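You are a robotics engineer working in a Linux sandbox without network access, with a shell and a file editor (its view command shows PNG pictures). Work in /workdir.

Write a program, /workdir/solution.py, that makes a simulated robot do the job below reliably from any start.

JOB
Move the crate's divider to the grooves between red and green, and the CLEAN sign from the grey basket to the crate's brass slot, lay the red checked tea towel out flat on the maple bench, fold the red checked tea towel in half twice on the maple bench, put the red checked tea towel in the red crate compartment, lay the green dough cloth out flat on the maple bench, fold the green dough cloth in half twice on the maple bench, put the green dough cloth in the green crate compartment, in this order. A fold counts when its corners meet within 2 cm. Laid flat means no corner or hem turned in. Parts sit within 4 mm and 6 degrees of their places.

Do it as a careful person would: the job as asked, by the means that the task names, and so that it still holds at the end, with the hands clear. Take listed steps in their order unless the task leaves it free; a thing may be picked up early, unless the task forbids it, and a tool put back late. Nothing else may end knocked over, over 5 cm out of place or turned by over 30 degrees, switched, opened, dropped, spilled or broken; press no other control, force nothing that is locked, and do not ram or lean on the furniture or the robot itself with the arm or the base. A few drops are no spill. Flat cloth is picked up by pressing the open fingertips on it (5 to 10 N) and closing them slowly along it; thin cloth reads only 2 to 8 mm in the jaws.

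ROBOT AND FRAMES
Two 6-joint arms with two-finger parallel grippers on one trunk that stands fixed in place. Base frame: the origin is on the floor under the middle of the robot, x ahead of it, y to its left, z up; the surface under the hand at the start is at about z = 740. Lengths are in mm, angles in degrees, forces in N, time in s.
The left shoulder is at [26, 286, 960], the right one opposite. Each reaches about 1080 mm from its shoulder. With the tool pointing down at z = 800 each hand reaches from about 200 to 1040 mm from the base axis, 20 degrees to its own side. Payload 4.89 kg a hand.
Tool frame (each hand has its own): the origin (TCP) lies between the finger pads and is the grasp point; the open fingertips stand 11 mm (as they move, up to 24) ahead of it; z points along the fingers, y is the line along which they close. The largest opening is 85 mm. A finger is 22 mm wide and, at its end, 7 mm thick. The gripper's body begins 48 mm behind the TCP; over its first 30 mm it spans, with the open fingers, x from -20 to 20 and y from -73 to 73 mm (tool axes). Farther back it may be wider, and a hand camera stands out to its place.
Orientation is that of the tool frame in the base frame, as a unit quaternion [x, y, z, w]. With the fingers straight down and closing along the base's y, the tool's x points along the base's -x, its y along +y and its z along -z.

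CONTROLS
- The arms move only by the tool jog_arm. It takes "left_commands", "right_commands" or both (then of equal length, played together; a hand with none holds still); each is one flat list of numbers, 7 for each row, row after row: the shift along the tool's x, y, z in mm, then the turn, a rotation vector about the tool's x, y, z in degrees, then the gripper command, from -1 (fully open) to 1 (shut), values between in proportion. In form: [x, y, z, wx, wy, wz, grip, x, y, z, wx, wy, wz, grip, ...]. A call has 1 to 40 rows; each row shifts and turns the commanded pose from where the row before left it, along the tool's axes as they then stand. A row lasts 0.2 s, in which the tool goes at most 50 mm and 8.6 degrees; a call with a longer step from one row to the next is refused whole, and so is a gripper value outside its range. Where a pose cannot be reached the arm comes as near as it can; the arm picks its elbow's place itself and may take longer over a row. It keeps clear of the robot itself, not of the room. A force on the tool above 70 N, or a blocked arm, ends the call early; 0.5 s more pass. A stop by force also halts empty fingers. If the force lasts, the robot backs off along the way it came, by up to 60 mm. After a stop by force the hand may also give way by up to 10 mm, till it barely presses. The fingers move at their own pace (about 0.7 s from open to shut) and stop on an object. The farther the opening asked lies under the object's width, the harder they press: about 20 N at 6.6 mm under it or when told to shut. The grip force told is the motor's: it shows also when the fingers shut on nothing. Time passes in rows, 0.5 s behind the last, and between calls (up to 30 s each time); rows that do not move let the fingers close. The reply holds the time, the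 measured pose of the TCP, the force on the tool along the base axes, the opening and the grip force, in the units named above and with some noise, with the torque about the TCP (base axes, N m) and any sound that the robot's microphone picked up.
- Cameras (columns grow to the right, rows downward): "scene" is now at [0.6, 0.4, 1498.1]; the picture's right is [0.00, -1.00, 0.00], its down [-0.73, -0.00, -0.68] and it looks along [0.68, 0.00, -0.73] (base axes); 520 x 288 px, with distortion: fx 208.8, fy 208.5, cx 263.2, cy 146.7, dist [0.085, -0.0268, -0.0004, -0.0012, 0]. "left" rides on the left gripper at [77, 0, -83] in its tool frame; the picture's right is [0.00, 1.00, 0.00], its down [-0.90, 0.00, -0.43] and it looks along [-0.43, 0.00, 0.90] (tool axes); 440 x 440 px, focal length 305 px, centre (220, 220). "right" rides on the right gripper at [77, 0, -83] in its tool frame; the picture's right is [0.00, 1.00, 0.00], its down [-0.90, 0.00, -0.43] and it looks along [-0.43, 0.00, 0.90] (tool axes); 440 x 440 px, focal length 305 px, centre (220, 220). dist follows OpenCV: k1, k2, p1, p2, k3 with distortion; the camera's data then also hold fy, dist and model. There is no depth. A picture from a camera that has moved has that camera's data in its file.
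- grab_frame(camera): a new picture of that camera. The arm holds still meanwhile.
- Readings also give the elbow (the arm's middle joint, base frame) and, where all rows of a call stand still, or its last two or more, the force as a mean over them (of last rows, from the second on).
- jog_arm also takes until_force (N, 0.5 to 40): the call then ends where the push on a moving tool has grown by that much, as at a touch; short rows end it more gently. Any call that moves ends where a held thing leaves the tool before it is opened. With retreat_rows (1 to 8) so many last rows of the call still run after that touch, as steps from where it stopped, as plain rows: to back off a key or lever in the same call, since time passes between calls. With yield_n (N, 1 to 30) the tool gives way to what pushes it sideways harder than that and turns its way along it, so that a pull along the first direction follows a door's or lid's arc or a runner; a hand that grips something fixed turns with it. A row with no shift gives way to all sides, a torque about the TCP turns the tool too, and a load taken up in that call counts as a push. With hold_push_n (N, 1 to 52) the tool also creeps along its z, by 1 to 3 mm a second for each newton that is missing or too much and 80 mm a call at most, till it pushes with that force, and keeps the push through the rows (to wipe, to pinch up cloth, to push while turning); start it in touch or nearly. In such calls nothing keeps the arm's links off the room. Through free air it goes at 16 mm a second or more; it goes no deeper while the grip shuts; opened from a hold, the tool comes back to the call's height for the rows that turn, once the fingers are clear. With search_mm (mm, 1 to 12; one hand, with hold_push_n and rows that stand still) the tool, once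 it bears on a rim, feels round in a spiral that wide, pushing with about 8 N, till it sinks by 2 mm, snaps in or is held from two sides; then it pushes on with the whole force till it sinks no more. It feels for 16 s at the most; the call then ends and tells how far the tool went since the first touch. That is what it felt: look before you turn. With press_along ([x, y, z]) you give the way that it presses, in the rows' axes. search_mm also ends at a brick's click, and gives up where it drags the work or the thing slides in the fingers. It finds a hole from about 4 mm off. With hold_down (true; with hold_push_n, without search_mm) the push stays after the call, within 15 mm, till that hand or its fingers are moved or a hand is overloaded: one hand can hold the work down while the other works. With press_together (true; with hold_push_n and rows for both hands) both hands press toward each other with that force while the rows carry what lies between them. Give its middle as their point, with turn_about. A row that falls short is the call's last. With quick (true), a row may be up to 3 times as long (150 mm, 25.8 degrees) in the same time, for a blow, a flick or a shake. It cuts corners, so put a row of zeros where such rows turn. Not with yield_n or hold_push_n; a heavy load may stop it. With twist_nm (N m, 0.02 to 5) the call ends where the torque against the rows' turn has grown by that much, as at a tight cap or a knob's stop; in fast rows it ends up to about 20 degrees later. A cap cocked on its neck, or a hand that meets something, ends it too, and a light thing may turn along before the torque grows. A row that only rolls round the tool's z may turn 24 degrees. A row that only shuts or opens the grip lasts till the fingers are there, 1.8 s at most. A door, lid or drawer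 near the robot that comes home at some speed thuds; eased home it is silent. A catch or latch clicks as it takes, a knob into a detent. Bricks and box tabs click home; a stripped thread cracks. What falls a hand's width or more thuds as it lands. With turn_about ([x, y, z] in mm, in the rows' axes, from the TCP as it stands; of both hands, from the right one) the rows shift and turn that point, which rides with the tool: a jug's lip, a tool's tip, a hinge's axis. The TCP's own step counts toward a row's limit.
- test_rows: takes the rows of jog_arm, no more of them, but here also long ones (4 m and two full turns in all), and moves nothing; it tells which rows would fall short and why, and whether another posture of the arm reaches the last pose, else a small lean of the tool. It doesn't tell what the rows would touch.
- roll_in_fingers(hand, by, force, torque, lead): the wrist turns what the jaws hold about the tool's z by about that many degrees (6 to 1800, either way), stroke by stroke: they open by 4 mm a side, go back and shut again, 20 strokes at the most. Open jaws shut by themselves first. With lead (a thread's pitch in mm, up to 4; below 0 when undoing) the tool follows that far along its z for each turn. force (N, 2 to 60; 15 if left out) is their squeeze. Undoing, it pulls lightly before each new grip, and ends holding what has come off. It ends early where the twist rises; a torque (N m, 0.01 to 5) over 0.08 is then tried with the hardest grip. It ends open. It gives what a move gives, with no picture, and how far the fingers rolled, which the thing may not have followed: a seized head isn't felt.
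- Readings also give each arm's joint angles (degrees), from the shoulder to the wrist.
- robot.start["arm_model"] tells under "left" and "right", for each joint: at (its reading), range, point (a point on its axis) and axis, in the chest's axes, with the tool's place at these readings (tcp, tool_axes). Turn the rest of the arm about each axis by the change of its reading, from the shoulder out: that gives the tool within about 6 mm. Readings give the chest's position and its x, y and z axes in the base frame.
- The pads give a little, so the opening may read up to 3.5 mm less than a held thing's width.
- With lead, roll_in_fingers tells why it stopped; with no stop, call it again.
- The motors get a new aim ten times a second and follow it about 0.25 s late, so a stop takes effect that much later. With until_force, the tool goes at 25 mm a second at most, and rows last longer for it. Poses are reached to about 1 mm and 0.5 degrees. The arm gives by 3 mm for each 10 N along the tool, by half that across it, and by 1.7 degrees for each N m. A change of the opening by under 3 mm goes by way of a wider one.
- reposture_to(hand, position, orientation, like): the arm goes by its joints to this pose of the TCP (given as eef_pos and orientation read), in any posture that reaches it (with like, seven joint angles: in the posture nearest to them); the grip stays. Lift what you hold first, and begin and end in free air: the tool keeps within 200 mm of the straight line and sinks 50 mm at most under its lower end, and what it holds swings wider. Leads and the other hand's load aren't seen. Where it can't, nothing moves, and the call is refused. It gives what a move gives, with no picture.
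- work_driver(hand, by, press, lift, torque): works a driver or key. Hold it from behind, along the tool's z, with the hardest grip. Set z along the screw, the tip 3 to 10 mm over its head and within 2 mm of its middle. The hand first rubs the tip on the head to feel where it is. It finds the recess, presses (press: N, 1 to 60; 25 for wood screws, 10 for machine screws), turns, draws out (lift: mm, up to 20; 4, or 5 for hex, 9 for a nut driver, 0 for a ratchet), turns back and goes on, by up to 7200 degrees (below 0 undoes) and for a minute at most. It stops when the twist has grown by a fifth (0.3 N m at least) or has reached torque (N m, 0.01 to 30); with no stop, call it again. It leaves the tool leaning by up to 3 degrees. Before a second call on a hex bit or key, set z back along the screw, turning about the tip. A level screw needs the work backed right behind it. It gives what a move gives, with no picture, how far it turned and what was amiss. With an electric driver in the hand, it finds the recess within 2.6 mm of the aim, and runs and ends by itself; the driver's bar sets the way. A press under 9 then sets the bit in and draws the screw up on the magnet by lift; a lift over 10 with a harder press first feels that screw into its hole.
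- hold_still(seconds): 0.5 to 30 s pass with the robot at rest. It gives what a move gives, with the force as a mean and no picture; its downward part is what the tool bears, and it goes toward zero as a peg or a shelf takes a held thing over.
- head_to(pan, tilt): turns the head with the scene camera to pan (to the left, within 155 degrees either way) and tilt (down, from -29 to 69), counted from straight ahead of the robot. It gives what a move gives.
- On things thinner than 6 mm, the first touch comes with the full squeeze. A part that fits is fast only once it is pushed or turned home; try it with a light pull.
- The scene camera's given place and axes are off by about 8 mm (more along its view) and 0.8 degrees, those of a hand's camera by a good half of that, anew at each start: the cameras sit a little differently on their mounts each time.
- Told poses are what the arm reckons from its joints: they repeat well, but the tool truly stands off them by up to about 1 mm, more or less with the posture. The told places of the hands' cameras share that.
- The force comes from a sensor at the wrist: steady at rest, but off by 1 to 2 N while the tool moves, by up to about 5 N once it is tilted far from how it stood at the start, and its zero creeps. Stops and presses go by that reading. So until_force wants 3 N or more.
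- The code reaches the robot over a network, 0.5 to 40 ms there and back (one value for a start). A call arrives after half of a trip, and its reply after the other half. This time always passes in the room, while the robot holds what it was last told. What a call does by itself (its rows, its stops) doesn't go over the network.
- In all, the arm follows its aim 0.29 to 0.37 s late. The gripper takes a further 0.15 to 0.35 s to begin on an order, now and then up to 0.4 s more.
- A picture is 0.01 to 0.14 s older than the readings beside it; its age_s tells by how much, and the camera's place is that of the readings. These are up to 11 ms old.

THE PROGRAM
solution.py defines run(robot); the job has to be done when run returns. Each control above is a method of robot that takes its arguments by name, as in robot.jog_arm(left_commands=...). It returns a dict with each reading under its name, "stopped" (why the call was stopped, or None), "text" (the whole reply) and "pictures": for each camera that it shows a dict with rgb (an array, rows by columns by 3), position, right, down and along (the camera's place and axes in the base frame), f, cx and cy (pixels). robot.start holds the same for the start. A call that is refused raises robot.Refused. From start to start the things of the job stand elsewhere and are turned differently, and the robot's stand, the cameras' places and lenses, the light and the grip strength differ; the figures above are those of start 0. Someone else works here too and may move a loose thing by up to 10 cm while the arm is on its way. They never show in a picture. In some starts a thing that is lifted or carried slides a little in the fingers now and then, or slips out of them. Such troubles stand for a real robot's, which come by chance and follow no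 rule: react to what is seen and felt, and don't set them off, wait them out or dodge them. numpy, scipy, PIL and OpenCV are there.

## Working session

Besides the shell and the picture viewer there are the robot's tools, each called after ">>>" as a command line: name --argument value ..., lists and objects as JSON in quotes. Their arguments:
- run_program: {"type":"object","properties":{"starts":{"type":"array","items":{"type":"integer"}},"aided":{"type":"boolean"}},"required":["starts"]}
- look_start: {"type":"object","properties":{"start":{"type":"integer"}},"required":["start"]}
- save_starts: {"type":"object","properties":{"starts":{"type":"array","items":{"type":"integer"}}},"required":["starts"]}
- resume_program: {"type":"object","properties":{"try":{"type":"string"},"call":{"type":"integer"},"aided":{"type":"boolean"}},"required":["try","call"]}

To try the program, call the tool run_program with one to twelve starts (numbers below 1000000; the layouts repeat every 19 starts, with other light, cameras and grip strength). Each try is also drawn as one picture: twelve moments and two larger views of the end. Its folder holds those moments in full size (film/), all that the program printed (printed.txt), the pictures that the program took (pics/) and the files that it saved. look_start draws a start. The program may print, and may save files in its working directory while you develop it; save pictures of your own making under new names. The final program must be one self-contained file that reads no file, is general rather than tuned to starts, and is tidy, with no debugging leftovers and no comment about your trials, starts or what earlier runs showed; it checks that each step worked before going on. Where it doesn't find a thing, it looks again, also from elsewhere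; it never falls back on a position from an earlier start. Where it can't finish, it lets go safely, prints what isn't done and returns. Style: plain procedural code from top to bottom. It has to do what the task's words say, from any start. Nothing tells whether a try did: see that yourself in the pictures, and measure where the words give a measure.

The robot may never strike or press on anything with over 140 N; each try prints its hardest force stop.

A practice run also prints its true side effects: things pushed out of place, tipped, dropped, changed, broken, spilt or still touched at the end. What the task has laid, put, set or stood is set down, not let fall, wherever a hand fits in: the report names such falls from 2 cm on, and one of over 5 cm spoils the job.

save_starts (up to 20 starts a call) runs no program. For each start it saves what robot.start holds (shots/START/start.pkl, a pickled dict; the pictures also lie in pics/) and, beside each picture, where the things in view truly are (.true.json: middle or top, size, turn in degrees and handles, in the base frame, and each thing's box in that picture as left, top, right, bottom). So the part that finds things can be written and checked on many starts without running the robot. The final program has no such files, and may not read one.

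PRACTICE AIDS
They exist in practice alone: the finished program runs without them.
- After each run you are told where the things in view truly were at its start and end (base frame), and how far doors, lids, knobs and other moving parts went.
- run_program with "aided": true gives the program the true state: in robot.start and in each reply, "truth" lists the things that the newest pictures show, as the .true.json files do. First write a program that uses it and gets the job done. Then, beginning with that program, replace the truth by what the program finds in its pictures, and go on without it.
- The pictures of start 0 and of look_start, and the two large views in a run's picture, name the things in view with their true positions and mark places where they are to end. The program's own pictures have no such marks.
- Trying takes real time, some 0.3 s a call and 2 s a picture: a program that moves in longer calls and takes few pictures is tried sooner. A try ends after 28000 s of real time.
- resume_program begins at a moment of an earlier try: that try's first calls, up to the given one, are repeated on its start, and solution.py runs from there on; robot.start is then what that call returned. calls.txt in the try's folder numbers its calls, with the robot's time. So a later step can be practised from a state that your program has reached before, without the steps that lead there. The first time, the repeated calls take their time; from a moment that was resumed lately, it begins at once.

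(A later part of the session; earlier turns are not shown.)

```bash
cd /workdir && cat src/e_see.py src/f_cloth.py src/g_flat.py
```

```text
# ---------------------------------------------------------------- seeing the cloths

TOWEL = {"name": "tea towel", "size": (420.0, 298.0), "side": RED, "curl": 16, "roll": 2.0, "creep": 7,
         "dye": REDNESS, "depth": 0.16, "border": 14, "unlike_wood": np.array([0.2, -1.2, 1])}
DOUGH_CLOTH = {"name": "dough cloth", "size": (280.0, 280.0), "side": GREEN, "curl": 24, "roll": 3.5, "creep": 3,
               "dye": np.array([-1.5, 2, -0.5]), "depth": 0.07, "border": 0, "unlike_wood": np.array([-1, 0.4, 0.6])}
CELL = 1.5


def grown(mask, mm):
    return ndimage.distance_transform_edt(~mask) * CELL <= mm


def shrunk(mask, mm):
    return ndimage.distance_transform_edt(mask) * CELL > mm


def largest(mask):
    labels, count = ndimage.label(mask)
    return labels == 1 + np.bincount(labels.ravel())[1:].argmax() if count else mask


def dyed_like(rgb, cloth):
    return ndimage.binary_opening(hue(rgb, cloth["dye"]) > cloth["depth"], iterations=2)


def behind(picture, table, name):
    """Which points of a table the crate or the basket hides from the camera."""
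    half = {"crate": (212, CRATE_SIDE + 12), "basket": BASKET_HALF + (12, 5)}[name]
    eye = picture["position"]
    parts = np.linspace(0, (BASKET_RIM - BENCH) / (eye[2] - BENCH), 3)
    return np.any([within(local(state[name], (table + (eye - table) * part)[..., :2]), half) for part in parts], axis=0)


def outline_in(picture, cloth, middle):
    """Outline of a cloth that lies on the bench or juts over its near edge, counterclockwise, or None."""
    table = grid(middle, 420, BENCH + 4, CELL)
    rgb = cv2.GaussianBlur(sample(picture, table), (0, 0), 0.8)
    depth = table[..., 0] - state["bench"][0]
    free = ~behind(picture, table, "crate") & ~behind(picture, table, "basket") & (rgb.max(axis=-1) > 30) & (depth > -70)
    dyed = dyed_like(rgb, cloth) & free
    if dyed.sum() * CELL ** 2 < 1500:
        return None
    core = largest(shrunk(grown(dyed, 24), 24))
    near = grown(core, 28)
    ring = grown(core, 55) & ~near & free & (depth > 5)
    value = hue(rgb, cloth["unlike_wood"])
    ring &= value < np.percentile(value[ring], 92)
    wood = cv2.GaussianBlur(value * ring, (0, 0), 25) / (cv2.GaussianBlur(ring.astype(np.float32), (0, 0), 25) + 1e-6)
    on_bench = value > (wood + np.percentile(value[core], 30)) / 2
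    on_floor = rgb[..., 1] > 0.7 * np.percentile(rgb[..., 1][core], 50)
    mask = (on_bench | (depth < -6)) & (on_floor | (depth > 8)) & near & free | dyed
    mask = largest(ndimage.binary_opening(ndimage.binary_fill_holes(mask), iterations=2))
    cells = cv2.findContours(mask.astype(np.uint8), cv2.RETR_EXTERNAL, cv2.CHAIN_APPROX_NONE)[0][0][:, 0]
    return table[cells[:, 1], cells[:, 0], :2]


def see(cloth, distance):
    """Outline of a cloth on the bench, from a view that shows all of it; None if it is not there."""
    middle = state["cloth"]
    for swing in (0, 0, 25, -25):
        travel({"left": (at((560, state["work"][1] + 360), 1020), tool(-45)),
                "right": viewpoint("right", at(middle + (distance / 8.5, 0), BENCH), distance, swing - bearing("right", middle))},
               OPEN, rest=2)
        picture = photo("right")
        outline = outline_in(picture, cloth, middle)
        middle = state["work"] if outline is None else (outline.min(axis=0) + outline.max(axis=0)) / 2
        if outline is not None:
            pixels = project(picture, np.column_stack([outline, np.full(len(outline), BENCH)]))
            if (within(pixels - (220, 131), (214, 128)) | within(pixels - (220, 300), (92, 100))).all():
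                break
        distance = min(distance + 90, 600)
    state["cloth"] = middle
    return outline


def area(outline):
    return cv2.contourArea(outline.astype(np.float32))


def corner_toward(outline, diagonal):
    """The outline's outermost corner toward a heading, as though it were square."""
    tip = outline[(outline @ way(diagonal)).argmax()]
    around = outline[np.linalg.norm(outline - tip, axis=1) < 14]
    return sum(side * (around @ side).max() for side in (way(diagonal - 45), way(diagonal + 45)))


def corners_of(outline):
    """The outline's four outermost corners: near right, far right, far left, near left."""
    angle = (cv2.minAreaRect(outline.astype(np.float32))[2] + 45) % 90 - 45
    return np.array([corner_toward(outline, angle + diagonal) for diagonal in (-135, -45, 45, 135)])


def corner_near(picture, cloth, guess, diagonal):
    """A corner of the cloth that points toward a heading, from a close view; the guess where it does not show."""
    table = grid(guess, 36, BENCH + 3, 0.5)
    rgb = cv2.GaussianBlur(sample(picture, table), (0, 0), 1.5)
    value, lit = hue(rgb, cloth["unlike_wood"]), rgb.max(axis=-1) > 0.45 * np.median(rgb.max(axis=-1))
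    wood, dye = np.percentile(value[lit], (25, 94))
    mask = largest(ndimage.binary_opening((value > (wood + dye) / 2) & lit, iterations=3))
    corner = corner_toward(table[mask][:, :2], diagonal) if dye - wood > 0.04 and mask.any() else guess
    return corner if gap(corner, guess) < 32 else guess


def sides_of(corners):
    """Lengths of the right, far, left and near side."""
    return np.linalg.norm(np.roll(corners, -1, axis=0) - corners, axis=1)


def angle_at(outline, corner, radius=16):
    """The outline's angle near a corner, in degrees."""
    tip = outline[np.linalg.norm(outline - corner, axis=1).argmin()]
    around = outline[np.linalg.norm(outline - tip, axis=1) < radius]
    return 2 * np.degrees(np.arcsin(np.linalg.norm(around[:, None] - around, axis=2).max() / (2 * radius)))


def lies_flat(outline, cloth, leeway):
    """Whether the outline has the cloth's whole area, whole sides and square corners."""
    corners, (length, width) = corners_of(outline), cloth["size"]
    return (area(outline) > (length - 13.5) * (width - 13.5)
            and (sides_of(corners) > np.array([width, length] * 2) - cloth["curl"] - leeway).all()
            and all(angle_at(outline, corner) < 120 + 4 * leeway for corner in corners))


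# ---------------------------------------------------------------- handling the cloths
# Grips are {hand: (place of the fingertips, orientation)}.

def tips_ahead(width):
    return np.interp(width, [0, 30, 50, 70, 85], [TIPS, 23.7, 21, 16.3, 10.7])


def reaching(hand, tips, orientation, toward):
    """The orientation, leant toward a heading as far as the arm needs to bring its fingertips to a point."""
    for lean in range(0, 46, 3):
        facing = leaning(lean, toward) @ orientation
        if spare(hand, tips - facing[:, 2] * TIPS, facing) > 0:
            return facing
    return orientation


def pair(first, second, leftward=(-0.3, 1)):
    """Grips of both hands on two points, with the jaws closing across the line between them."""
    splay = np.clip((170 + 55 * unit(second - first)[0] ** 2 - gap(first, second)) / 5.5, 0, 15)
    flips = [(0, 0), (0, 180), (180, 0)] if gap(first, second) > 235 else [(0, 0)]
    options = []
    for points, flip in itertools.product(((first, second), (second, first)), flips):
        yaws = wrap(heading(points[1] - points[0]) + np.array([0, 180]) + flip)
        grips = {hand: (point, tool(yaw, splay)) for hand, point, yaw in zip(HANDS, points, yaws)}
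        ease = min(spare(hand, at(point, 800), facing) for hand, (point, facing) in grips.items())
        options.append((min(ease, 0) * 10 + (points[0] - points[1]) @ leftward - np.abs(yaws).sum() / 10 - 9 * any(flip), grips))
    return max(options, key=lambda option: option[0])[1]


def middle_of(grips):
    return np.mean([point for point, _ in grips.values()], axis=0)


def moved(grips, middle, spin=0.0, widen=0.0):
    """The grips about another middle, turned and drawn apart."""
    twist, old = turn(UP * spin), middle_of(grips)
    return {hand: (middle + twist[:2, :2] @ (point - old + unit(point - old) * widen / 2), twist @ facing)
            for hand, (point, facing) in grips.items()}


def between(first, second, part):
    return {hand: (point + (second[hand][0] - point) * part, facing @ turn(turn_between(facing, second[hand][1]) * part))
            for hand, (point, facing) in first.items()}


def over(grips, lay, ahead, height, lean=0.0, width=None):
    """Waypoint with the fingertips some way ahead of the grips along a heading, at a height over the bench."""
    step = {}
    for hand, (point, facing) in grips.items():
        tips = at(point + way(lay) * ahead, BENCH + height)
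        facing = reaching(hand, tips, leaning(lean, lay) @ facing, bearing(hand, tips))
        step[hand] = (tips - facing[:, 2] * TIPS, facing, width)
    return step


def follow(steps, speed, **options):
    """Lead hands through waypoints, also where cloth leaves a hand or an arm falls short. Tells what else stopped them."""
    for _ in range(4):
        stop = move({hand: [step[hand] for step in steps] for hand in steps[0]}, speed, **options)
        if not slipped(stop) and stop != "out of reach":
            return stop
        nearest = np.argmin([sum(gap(pose(hand)[0], step[hand][0]) for hand in step) for step in steps])
        steps = steps[min(nearest + (stop == "out of reach"), len(steps) - 1):]
    return None


def holds(grips, thinnest=0.8, thickest=16):
    return all(thinnest < opening(hand) < thickest for hand in grips)


def settle_on(grips, width, surface=BENCH):
    """Bring open fingertips down to just over a cloth."""
    travel({hand: (at(point, surface + 8) - facing[:, 2] * tips_ahead(width), facing)
            for hand, (point, facing) in grips.items()}, width)


def press(hand, push):
    """Let the fingertips sink until they bear on the cloth."""
    for _ in range(6):
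        move({hand: []}, rest=6, hold_push_n=push)
        if force(hand)[2] > 0.6 * push:
            return


def gather(hands, width, push, pace, drags=None):
    """Press the fingertips on a cloth, move them along it to an opening by `pace` mm a row, and drag them on."""
    starts, wait, pulls = {hand: state["width"][hand] for hand in hands}, 6, 8 if drags else 0
    for _ in range(5):
        count = max(1, round(abs(max(starts.values()) - width) / pace))
        rows = {hand: [[0.15 * (-1) ** index, 0, 0, 0, 0, 0, grip_value(w)] for index, w in
                       enumerate([start] * wait + [*np.linspace(start, width, count + 1)[1:]] + [width] * 3)]
                + [[*(at(drags[hand], 0) @ pose(hand)[1] / pulls), 0, 0, 0, grip_value(width)] for _ in range(pulls)]
                for hand, start in starts.items()}
        if play(rows, hold_push_n=push) in (None, "out of reach"):
            break
        starts, wait = {hand: opening(hand) for hand in hands}, 0
    state["width"].update({hand: width for hand in hands})


def pinch(grips, width, surface=BENCH, thickest=16):
    """Pinch up a ridge with each hand and lift it a little. Where a hand has none, all let go. Tells whether they hold."""
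    settle_on(grips, width, surface)
    gather(grips, 0, 7, 6)
    if holds(grips):
        move({hand: [step] for hand, step in over(grips, 0, 0, surface - BENCH + 60).items()}, 120, rest=1)
    if holds(grips, thickest=thickest):
        return True
    follow([over(grips, 0, 0, surface - BENCH + 15, 0, jaws) for jaws in (None, 40)], 120)
    return False


# ---------------------------------------------------------------- laying a cloth out flat

def measure_edge():
    """Look closely at the bench's near edge."""
    for distance in (260, 320, 380):
        middle = (state["bench"][0] + 5, state["work"][1])
        near = near_edge_in(look("right", at(middle, BENCH), distance, -bearing("right", middle)), middle)
        if near is not None:
            state["bench"][0], state["work"][0] = near, max(near + 190, 590)
            return
    raise RuntimeError("the bench's edge cannot be seen")


def basket_grips(picture, cloth):
    """Grips on the two corners of a cloth that lie toward the basket's middle, or None."""
    basket = state["basket"]
    spots = grid((0, 0), 200, 0, CELL)[..., :2]
    rgb = sample(picture, np.dstack([world(basket, spots), np.full(spots.shape[:2], FLOOR + 12)]))
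    own, other = (dyed_like(rgb, each) & within(spots, BASKET_HALF - 8)
                  for each in (cloth, TOWEL if cloth is DOUGH_CLOTH else DOUGH_CLOTH))
    if own.sum() * CELL ** 2 < 1500:
        return None
    body = shrunk(grown(own, 30), 30 - cloth["border"])
    fit_for = (cv2.blur(body.astype(np.float32), (13, 33)) > 0.85) & within(spots, BASKET_HALF - (57, 27))
    if other.sum() * CELL ** 2 > 1500:
        fit_for &= ~grown(other, 45)
    if not fit_for.any():
        return None
    inward = -np.sign(spots[own][:, 0].mean())
    points = [world(basket, spots[fit_for][(spots[fit_for] @ (0.5 * inward, side)).argmax()]) for side in (-1, 1)]
    grips = {hand: (point, reaching(hand, at(point, BASKET_RIM), tool(yaw), yaw))
             for hand, point, yaw in zip(HANDS, points, (basket[2] + 90, basket[2] - 90))}
    return grips if points[0][1] - points[1][1] > 140 else {"left": grips["left"]}


def edge_grips(outline, cloth):
    """Grips on the outline's truest edge, the heading in which it faces, and the size along it.

    Best is a whole edge that trailed in the last lay. A rumpled corner is left free, since a pinch would kink it."""
    corners, options = corners_of(outline), []
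    for ends in zip(corners, np.roll(corners, -1, axis=0)):
        along, length = unit(ends[1] - ends[0]), gap(*ends)
        rumpled = [any(gap(end, point) < 130 for point in state["rumpled"]) for end in ends]
        points = [on_cloth(outline, end + side * (78 if free else 18) * along + 31 * across(along), across(along))
                  for end, side, free in zip(ends, (1, -1), rumpled)]
        blunt = [abs(angle_at(outline, end, 30) - 93) + 60 * free for end, free in zip(ends, rumpled)]
        size = cloth["size"][::-1] if length < np.ptp(outline @ across(along)) else cloth["size"]
        if abs(length - size[0]) < cloth["curl"] and not any(rumpled):
            score = length + 40 * across(along) @ way(state["lay"]) - sum(blunt)
        else:
            score = 0.4 * min(length, cloth["size"][1]) + 70 * any(rumpled) - 2 * min(blunt)
        score -= 2 * np.linalg.norm(outline - np.mean(ends, axis=0), axis=1).min()
        if gap(*points) > 120 + 20 * abs(along[0]):
            options.append((score, pair(*points, (-0.3 * along[0], 1)), heading(along) - 90, size))
    return max(options, key=lambda option: option[0])[1:] if options else corner_grip(outline, cloth)


def corner_grip(outline, cloth):
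    """Grip of one hand on the outline's outermost corner, the heading in which it points, and the size as it hangs."""
    corners, middle = corners_of(outline), outline.mean(axis=0)
    tip = corners[(np.linalg.norm(corners - middle, axis=1) + corners @ (0.05, -0.05)).argmax()]
    inward = unit(middle - tip)
    grips = {"right": (on_cloth(outline, tip + 35 * inward, inward), tool(heading(inward) % 180 - 90))}
    return grips, heading(-inward), (0, 0.82 * np.hypot(*cloth["size"]))


def on_cloth(outline, point, closing):
    """The place nearest to a point at which both open fingertips stand on the cloth and over the bench."""
    spots = grid(point, 60, 0, 4)[..., :2].reshape(-1, 2)
    spots = spots[spots[:, 0] > state["bench"][0] + 25]
    for spot in spots[np.argsort(np.linalg.norm(spots - point, axis=1))]:
        if all(cv2.pointPolygonTest(outline.astype(np.float32), tuple(spot + side * 13 * closing), True) > 9 for side in (1, -1)):
            return spot
    return point


def lay_out(grips, facing, size, cornered=()):
    """Lift a cloth by an edge, draw that taut and drag the cloth down on the bench. Hands at its corners smooth them out."""
    length, drop = np.array(size) - 30
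    line = grips["left"][0] - grips["right"][0] if len(grips) == 2 else way((facing + 90) % 180)
    spin, slack = wrap(90 - heading(line)), max(length - np.linalg.norm(line), 0)
    sag, smooth = min(0.5 * slack, max(380 - drop, 0)), len(grips) == 2 and len(cornered) > 0
    lay = state["lay"] = 180 * (abs(wrap(facing + spin)) > 90)
    middle = state["cloth"] = np.maximum(state["work"], (state["bench"][0] + drop / 2 + (48 if smooth else 85), -np.inf))
    goal = moved(grips, middle, spin)
    follow([over(grips, lay, 0, 0.45 * drop + 50 + 1.5 * sag),
            over(moved(grips, 0.6 * middle_of(grips) + 0.4 * middle, spin / 2), lay, 0, drop + 60 + sag),
            over(goal, lay, -100, drop + 50 + sag)], 180, rest=3)
    if len(grips) == 2 and slack > 20 and holds(grips):
        step = over(moved(goal, middle, 0, slack), lay, -100, drop + 50 + sag)
        move({hand: [step[hand]] for hand in grips}, speed=15, until_force=3.5)
        span = gap(*(pose(hand)[0] + pose(hand)[1][:, 2] * TIPS for hand in HANDS))
        goal = moved(goal, middle, 0, span - np.linalg.norm(line) - 10)
    start, end, hem = -drop / 2 - 75, drop / 2 - 75 * smooth, 28 if smooth else 42
    follow([over(goal, lay, *step) for step in ((start, drop + 30), (start + 10, drop - 14), (end - 25, hem + 22, -9),
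                                                (end + hem / 3.5, hem, -9))], 150, rest=2)
    follow([over(goal, lay, end, 7, -9)], 90)
    state["rumpled"] = [point + way(lay) * end for hand, (point, _) in goal.items() if hand not in cornered or not smooth]
    if smooth and holds(grips):
        gather(goal, 60, 5, 9, {hand: way(lay) * 80 + unit(point - middle) * 12 for hand, (point, _) in goal.items()})
    else:
        set_jaws({hand: 50 for hand in grips}, rest=0)


def fetch(cloth):
    """Take a cloth from the basket to the bench, until the basket stands aside without it."""
    for _ in range(6):
        grips = basket_grips(arrange("basket", state["aside"]), cloth)
        if grips is None:
            return
        if pinch(grips, 42, FLOOR + 3):
            lay_out(grips, 180, cloth["size"])
    raise RuntimeError(f"the {cloth['name']} does not come out of the basket")


def lay_flat(cloth):
    """Lay a cloth out by one edge after the other, or by a corner while it stays doubled, until it lies flat. Gives its corners."""
    doubled = 0
    for lays in range(20):
        outline = see(cloth, 500)
        if outline is None:
            fetch(cloth)
            continue
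        corners = corners_of(outline)
        if lies_flat(outline, cloth, np.clip(lays - 3, 0, 12) / 2):
            return corners
        doubled = doubled + 1 if area(outline) < 0.65 * np.prod(cloth["size"]) else 0
        grips, facing, size = (corner_grip if doubled % 4 == 3 else edge_grips)(outline, cloth)
        if pinch(grips, 46) or pinch(grips, 52):
            lay_out(grips, facing, size, [hand for hand in grips if min(gap(grips[hand][0], each) for each in corners) < 60])
        else:
            state["lay"] = facing
            for name in THINGS:
                arrange(name, state["aside"])
    raise RuntimeError(f"the {cloth['name']} does not lie flat")
```

```bash
cd /workdir && cat src/h_fold.py src/i_main.py src/d_crate.py
```

```text
# ---------------------------------------------------------------- folding

FOLD_JUT, STOW_JUT = 20.0, 24.0
INSET = 42.0
DRAWN = 7.0
ROUGHLY = 25.0
SPRING = np.array([5.0, 1.0])


def is_folded(corners, cloth, folds, leeway):
    """Whether corners have the sides that one or two exact folds give. Layers that miss each other change them."""
    if corners is None:
        return False
    excess = sides_of(corners) - np.array(cloth["size"][::-1] * 2) / ((folds, 2) * 2)
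    least, most = {1: ((-6, -9, -15, -12), (8, 4, 15, 5)), 2: ((-13, -8, -20, -8), (cloth["creep"], 10, 15, 17))}[folds]
    return bool(((excess + leeway > least) & (excess - leeway < most)).all())


def corners_seen(cloth):
    outline = see(cloth, 415)
    return None if outline is None else corners_of(outline)


def fold_once(cloth, corners):
    """Pinch up the flat cloth's middle line, let the halves hang side by side and drag them down together."""
    near, far = (corners[0] + corners[3]) / 2, (corners[1] + corners[2]) / 2
    along = unit(far - near)
    near -= across(along) * cloth["roll"]
    skew = turn(UP * np.clip(0.9 * (corners[1] - corners[2]) @ along - 8, -10, 10))
    grips = {hand: (point, skew @ facing) for hand, (point, facing) in pair(near + along * 14, far - along * 14).items()}
    if not (pinch(grips, 40) or pinch(grips, 44)):
        return None
    drop = cloth["size"][0] / 2
    goal, start = moved(grips, state["work"] + (0, 105), -heading(along)), -drop - 85
    follow([over(grips, 90, 0, 0.6 * drop), over(goal, 90, start + drop / 2, drop + 10), over(goal, 90, start, drop + 5)],
           150, rest=2)
    follow([over(goal, 90, start + ahead, z) for ahead, z in
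            ((25, drop - 30), (70, drop - 80), (80, drop - 45), (drop + 20, 30), (drop + 40, 14), (drop + 85, 12))], 130)
    set_jaws({hand: 45 for hand in grips}, rest=0)
    state["cloth"] = state["work"]
    return corners_seen(cloth)


def jut_out(cloth, corners, side, jut):
    """Slide a folded cloth under the fingertips until one of its sides juts over the near edge. Gives its corners.

    The jutting hem droops into shade, so its place is reckoned from the far corners."""
    near, lengths = state["bench"][0], sides_of(corners)[[side - 3, side - 1]]
    for tolerance in (6, 8, 11):
        first, second, middle = corners[side], corners[side - 3], corners.mean(axis=0)
        along = unit(second - first)
        depth = 21 + max(jut, near - min(first[0], second[0]))
        spot = (first + second) / 2 + across(along) * depth
        grips, spin = {"right": (spot, tool(heading(along) + 90))}, wrap(-90 - heading(along))
        state["cloth"] = (near - jut + depth, state["work"][1]) - turn(UP * spin)[:2, :2] @ (spot - middle)
        settle_on(grips, OPEN, BENCH + 6)
        press("right", 7)
        path = []
        for part in np.linspace(0, 1, 13)[1:]:
            twist = turn(UP * spin * part)
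            place = middle + (state["cloth"] - middle) * part + twist[:2, :2] @ (spot - middle)
            path.append((at(place, pose("right")[0][2]), twist @ grips["right"][1], None))
        move({"right": path}, speed=100, hold_push_n=7)
        corners, side = corners_seen(cloth), 3
        if corners is None:
            break
        corners[[0, 3], 0] = corners[[1, 2], 0] - lengths
        if (np.abs(near - jut - corners[[0, 3], 0]) < (tolerance, tolerance + 6)).all():
            return corners
    return None


def scoop_lean():
    """How far the fingers may lean away from the robot at the bench's edge, with the wrist clear of the trunk."""
    return np.interp(state["bench"][0], (250, 295), (24, 35))


def clamp(grips, layers):
    """Bring the lower finger up under the layers that jut over the edge and shut on them. Tells whether all are held."""
    lean = scoop_lean()

    def lower_tip(ahead, height, width):
        tips = (ahead, height) + way(lean) * width / 2 + way(lean - 90) * (TIPS - tips_ahead(width))
        return over(grips, 0, *tips, lean, width)

    travel({hand: step[:2] for hand, step in lower_tip(-40, 12, OPEN).items()}, OPEN)
    follow([lower_tip(*step) for step in (
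        (-36, -14, OPEN), (-23, -26, OPEN), (-10, -30, OPEN), (-9, -22, 76), (-8, -14, 66), (-7, -7, 56), (-6, -2, 48),
        (-5, 2, 40), (-4, 4, 32), (-3, 5, 24), (-2, 6, 16), (-1, 6.5, 8), (0, 7, 0))], 80, rest=1)
    if holds(grips, thinnest=0.35 + 0.8 * layers):
        return True
    follow([lower_tip(*step) for step in ((-8, 0, 24), (-14, -6, 48), (-26, -12, 80), (-38, -10, 80), (-38, 30, 80))], 50)
    return False


def lay_down(grips, lay, height, lean, widths):
    """Open leaning fingers by stages and draw them off the clamped hem, so that it tips over flat."""
    for stage, width in enumerate(widths):
        follow([over(grips, lay, *(way(90 - lean) * (8 * stage + back) + (0, height)), -lean, width) for back in (1, 3, 5, 7)], 70)
    follow([over(grips, lay, lean * 0.8, height + 22, -lean), over(grips, lay, lean * 1.2, height + 80, -lean)], 70)


def turn_over(cloth, corners, grips):
    """Turn the clamped near corners over onto the far ones, and look where these lie before setting down."""
    ends = {"right": (0, 1, -45), "left": (3, 2, 45)}
    targets = {hand: corners[far] - (DRAWN, 0) for hand, (_, far, _) in ends.items()}

    def aim():
        right, left = (targets[hand] + (grips[hand][0] - corners[near]) * (-1, 1) - SPRING
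                       for hand, (near, _, _) in ends.items())
        span = gap(grips["right"][0], grips["left"][0])
        return {"right": (right, grips["right"][1]), "left": (right + unit(left - right) * span, grips["left"][1])}

    def arch(twelfths):
        height = 0.375 * gap(middle_of(grips), middle_of(aim()))
        follow([over(between(grips, aim(), (1 - np.cos(np.pi * part)) / 2), 0, 0, 7 + 4 * part + height * np.sin(np.pi * part),
                     scoop_lean() * (1 - part) - 45 * part) for part in np.array(twelfths) / 12], 100, rest=2)

    arch(range(1, 11))
    for hand, (_, _, diagonal) in ends.items():
        targets[hand] = corner_near(photo(hand), cloth, targets[hand], diagonal)
    arch((11, 12))
    for hand in HANDS:
        lay_down({hand: aim()[hand]}, 0, 11, 45, (16, 32))
    state["cloth"] = middle_of(aim()) - (45, 0)


def fold_again(cloth, corners):
    """Take the halved cloth by its near end and fold it away from the robot."""
    near = state["bench"][0]
    for more in (0, 5, 10):
        corners = jut_out(cloth, corners, 3, FOLD_JUT + more)
        if not is_folded(corners, cloth, 1, ROUGHLY):
            break
        grips = pair(np.array([near, corners[0][1] + 16]), np.array([near, corners[3][1] - 15]))
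        if clamp(grips, 2):
            turn_over(cloth, corners, grips)
            break
    return corners_seen(cloth)


def peel(grips):
    """Pinch up no more than the top layer. Tells whether it is held."""
    return any(pinch(grips, width, BENCH + 4, thickest) for width, thickest in ((31, 2.6), (28, 2.6), (36, 2.6), (32, 3.6), (42, 3.6)))


def undo_one_fold(cloth, corners):
    """Take the upper layer of a halved cloth by its free corners and lay the cloth out by them."""
    along = unit(corners[1] - corners[0])
    inset = max(24, state["bench"][0] + 14 - corners[0][0])
    grips = pair(corners[0] + inset * along + 34 * across(along), corners[1] - 18 * along + 34 * across(along))
    if peel(grips):
        lay_out(grips, heading(along) - 90, cloth["size"][::-1], HANDS)


def undo_two_folds(cloth, corners):
    """Turn the packet's top corner back with one hand, take the next with the other and lay the cloth out by them."""
    along = unit(corners[2] - corners[1])
    spot = corners[1] + 22 * along + 32 * across(along)
    back = unit(across(corners[2] - corners[0]))
    grips = pair(spot, spot + back * max(2 * (corners[0] - spot) @ back, 135))
    first, aside = {"left": (spot, tool(heading(along)))}, {"left": grips["left"]}
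    travel({"right": parked("right")})
    if peel(first):
        follow([over(between(first, aside, part), 0, 0, z) for part, z in ((0.33, 65), (0.67, 60), (1, 30))], 120)
        held = peel({"right": (spot, leaning(10, heading(back)) @ tool(heading(along)))})
        lay_out(grips if held else aside, heading(back) + 90, cloth["size"])


# ---------------------------------------------------------------- stowing

def carry(cloth, grips, aside):
    """Lift the clamped packet, draw it over the crate's wall and lay it down in its compartment."""
    crate, side, length = state["crate"], cloth["side"], cloth["size"][0] / 2
    lay, drop, end = (crate[2] + 90) % 180 - 180, length - STOW_JUT, length / 2 - STOW_JUT - 7
    goal = moved(grips, world(crate, (side * (CRATE_ENDS[side] + 3) / 2, 0)) + way(lay + 90) * aside, lay + 180)
    hanging, beside = moved(grips, middle_of(grips) + (0.85 * drop, 0)), moved(goal, middle_of(goal) - way(lay) * 170)
    follow([over(grips, 0, ahead * drop, z * drop, lean) for ahead, z, lean in ((0.1, 0.3, 28), (0.35, 0.68, 15), (0.7, 0.95, 5))]
           + [over(between(hanging, beside, part), 0, 0, drop + 35) for part in (0, 0.5, 1)], 120, rest=3)
    follow([over(goal, lay, *step) for step in ((-100, drop + 25, -5), (end - 0.55 * drop, 0.75 * drop + 15, -12),
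                                                (end - 30, 50, -20), (end - 8, 24, -20), (end, 17, -20))], 100, rest=1)
    lay_down(moved(goal, middle_of(goal) + way(lay) * end), lay, 17, 20, (16,))


def packet_in(picture, cloth):
    """Whether the white of the cloth's pattern shows in its compartment, spread no wider than on a packet."""
    middle = (cloth["side"] * CRATE_ENDS[cloth["side"]] / 2, 0)
    spots = grid(middle, 140, 0, CELL)[..., :2]
    rgb = sample(picture, np.dstack([world(state["crate"], spots), np.full(spots.shape[:2], FLOOR + 10)]))
    pale = rgb.min(axis=-1)
    white = (pale > 1.35 * cv2.morphologyEx(pale, cv2.MORPH_OPEN, np.ones((23, 23)))) & (pale > 0.63 * rgb.max(axis=-1))
    white = ndimage.binary_opening(white & ~dyed_like(rgb, cloth), np.ones((2, 2)))
    spots = spots[white & within(spots - middle, (abs(middle[0]) - 8, CRATE_SIDE - 6))]
    return (len(spots) * CELL ** 2 > 500
            and np.ptp(np.percentile(spots, (2, 98), axis=0), axis=0).max() < cloth["size"][0] / 2 + 22)


def stow(cloth, corners):
    """Turn the packet's open side over the bench's edge, clamp it near its corners and carry it to the crate.

    A packet that falls open there is brought back to the bench. Tells whether it lies in the crate."""
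    for side, more in ((0, 0), (3, 4), (3, 8)):
        corners = jut_out(cloth, corners, side, STOW_JUT + more)
        if corners is None:
            break
        find("crate")
        grips = {"right": (np.array([state["bench"][0], corners[0][1] + INSET]), tool(-90))}
        if clamp(grips, 4):
            carry(cloth, grips, gap(corners[0], corners[3]) / 2 - INSET)
            state["filled"] = True
            if any(packet_in(find("crate"), cloth) for _ in range(2)):
                return True
            grips = {"right": (grooves(cloth["side"] * 90)[:2], tool())}
            if any(pinch(grips, width, FLOOR + 8) for width in (42, 50, 58)):
                lay_out(grips, 180, cloth["size"])
            break
    return False


# ---------------------------------------------------------------- the job

def put_away(cloth):
    """Lay a cloth out flat, fold it twice and stow it; undo folds that come out badly and begin anew."""
    fetch(cloth)
    for leeway in (0, 0, 1, 2, 3, 5):
        corners = fold_once(cloth, lay_flat(cloth))
        if is_folded(corners, cloth, 1, leeway):
            corners = fold_again(cloth, corners)
        if is_folded(corners, cloth, 2, leeway):
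            if stow(cloth, corners):
                return
        elif is_folded(corners, cloth, 2, ROUGHLY):
            undo_two_folds(cloth, corners)
        elif is_folded(corners, cloth, 1, ROUGHLY):
            undo_one_fold(cloth, corners)
    raise RuntimeError(f"the {cloth['name']} does not come out folded")


def put_back():
    for name in THINGS:
        arrange(name, state["homes"])


def let_go():
    """Set down whatever the hands hold, open them and take them away."""
    for hand in HANDS:
        if state["width"][hand] == 0 and opening(hand) > 0.8:
            lower(hand, FLOOR + TIPS, 5)
            set_jaws({hand: 30}, rest=0)
    travel({hand: parked(hand) for hand in HANDS}, OPEN)


def run(robot):
    wake(robot)
    steps = [("moving the divider", (survey, plan_room, move_divider)),
             ("moving the CLEAN sign", (move_sign,)),
             ("folding and stowing the tea towel", (measure_edge, lambda: put_away(TOWEL))),
             ("folding and stowing the dough cloth", (lambda: put_away(DOUGH_CLOTH),)),
             ("sliding the crate and the basket back", (put_back,))]
    try:
        while steps:
            for action in steps[0][1]:
                action()
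            steps.pop(0)
    except (RuntimeError, robot.Refused) as trouble:
        print(f"Stopped, since {trouble}. Not done: {', '.join(name for name, _ in steps)}.")
    let_go()


# ---------------------------------------------------------------- making room

def lower(hand, z, push=6.0):
    """Lower a hand to a height, or until it touches something. Gives the height that it reached."""
    move({hand: [(at(pose(hand)[0], z), None, None)]}, speed=25, until_force=push)
    return pose(hand)[0][2]


def rise(hand, z=CLEAR, width=None):
    move({hand: [(at(pose(hand)[0], z), None, width)]}, speed=140)


def take(hand, position, orientation, width, clearance):
    """Come down over a thin upright plate and shut on it. Tells whether it is held."""
    travel({hand: (position + UP * clearance, orientation)}, width, rest=2)
    if lower(hand, position[2]) < position[2] + 3:
        set_jaws({hand: 0}, rest=0)
        if 1 < opening(hand) < 11:
            return True
        set_jaws({hand: width}, rest=0)
    rise(hand)
    return False


def plan_room():
    """Choose places for the crate and the basket between which a cloth can be spread."""
    near, right = state["bench"]
    x, y = max(near + 230, 560), 380.0
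    while spare("right", at((x + 45, y - 90), BASKET_RIM + TIPS), tool(90)) < 5 and y > 0:
        y -= 10
    aside = max(right + 135, min(-440, y - 750))
    y = max(y, aside + 735)
    state["aside"] = {"crate": np.array([max(near + 255, 580), aside, 180 * round(state["crate"][2] / 180)]),
                      "basket": np.array([x, y, 180])}
    state["work"] = state["cloth"] = np.array([x, (aside + y) / 2 + 6])


def slide(name, goal):
    """Slide the crate or the basket over the bench to a place, holding it by a long wall."""
    hand = THINGS[name][0]
    side, rim, spots = {"crate": (CRATE_SIDE + CRATE_WALL / 2, CRATE_RIM, (-130, -85, -38, 38, 85, 130)),
                        "basket": (BASKET_HALF[1] - 2, BASKET_RIM, (0, 60, 120))}[name]
    for attempt in range(6):
        change = at(goal[:2] - state[name][:2], wrap(goal[2] - state[name][2]))
        if np.linalg.norm(change[:2]) < 15 + 5 * attempt and abs(change[2]) < 6 + 3 * attempt:
            return
        change[2] += np.clip(change[2], -5, 5) * min(attempt, 1)
        count = int(max(np.linalg.norm(change[:2]) / 22, abs(change[2]) / 6)) + 1
        places = [state[name] + change * part for part in np.linspace(0, 1, count + 1)]
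        plans = []
        for u, v, flip in itertools.product(spots, (side, -side), (0, 180)):
            path = [(at(world(place, (u, v)), rim + 6), tool(place[2] + flip), None) for place in places]
            ease = min(spare(hand, position + UP * 80, orientation) for position, orientation, _ in path)
            plans.append((min(ease, 30) * 10 - abs(u) - abs(wrap(places[0][2] + flip)) / 4 - abs(path[0][0][1]) / 9, path))
        path = max(plans, key=lambda plan: plan[0])[1]
        if take(hand, *path[0][:2], 26, 24):
            move({hand: path[1:]}, speed=130)
            set_jaws({hand: 26}, rest=0)
            state[name] = np.array(goal, float)
        find(name)
    raise RuntimeError(f"the {name} cannot be moved")


def arrange(name, places):
    """Look for the crate or the basket and slide it to its place if it is not there. Gives a picture of it there."""
    travel({hand: parked(hand) for hand in HANDS}, OPEN)
    picture, before = find(name), state[name]
    slide(name, places[name])
    return picture if state[name] is before else find(name)
```

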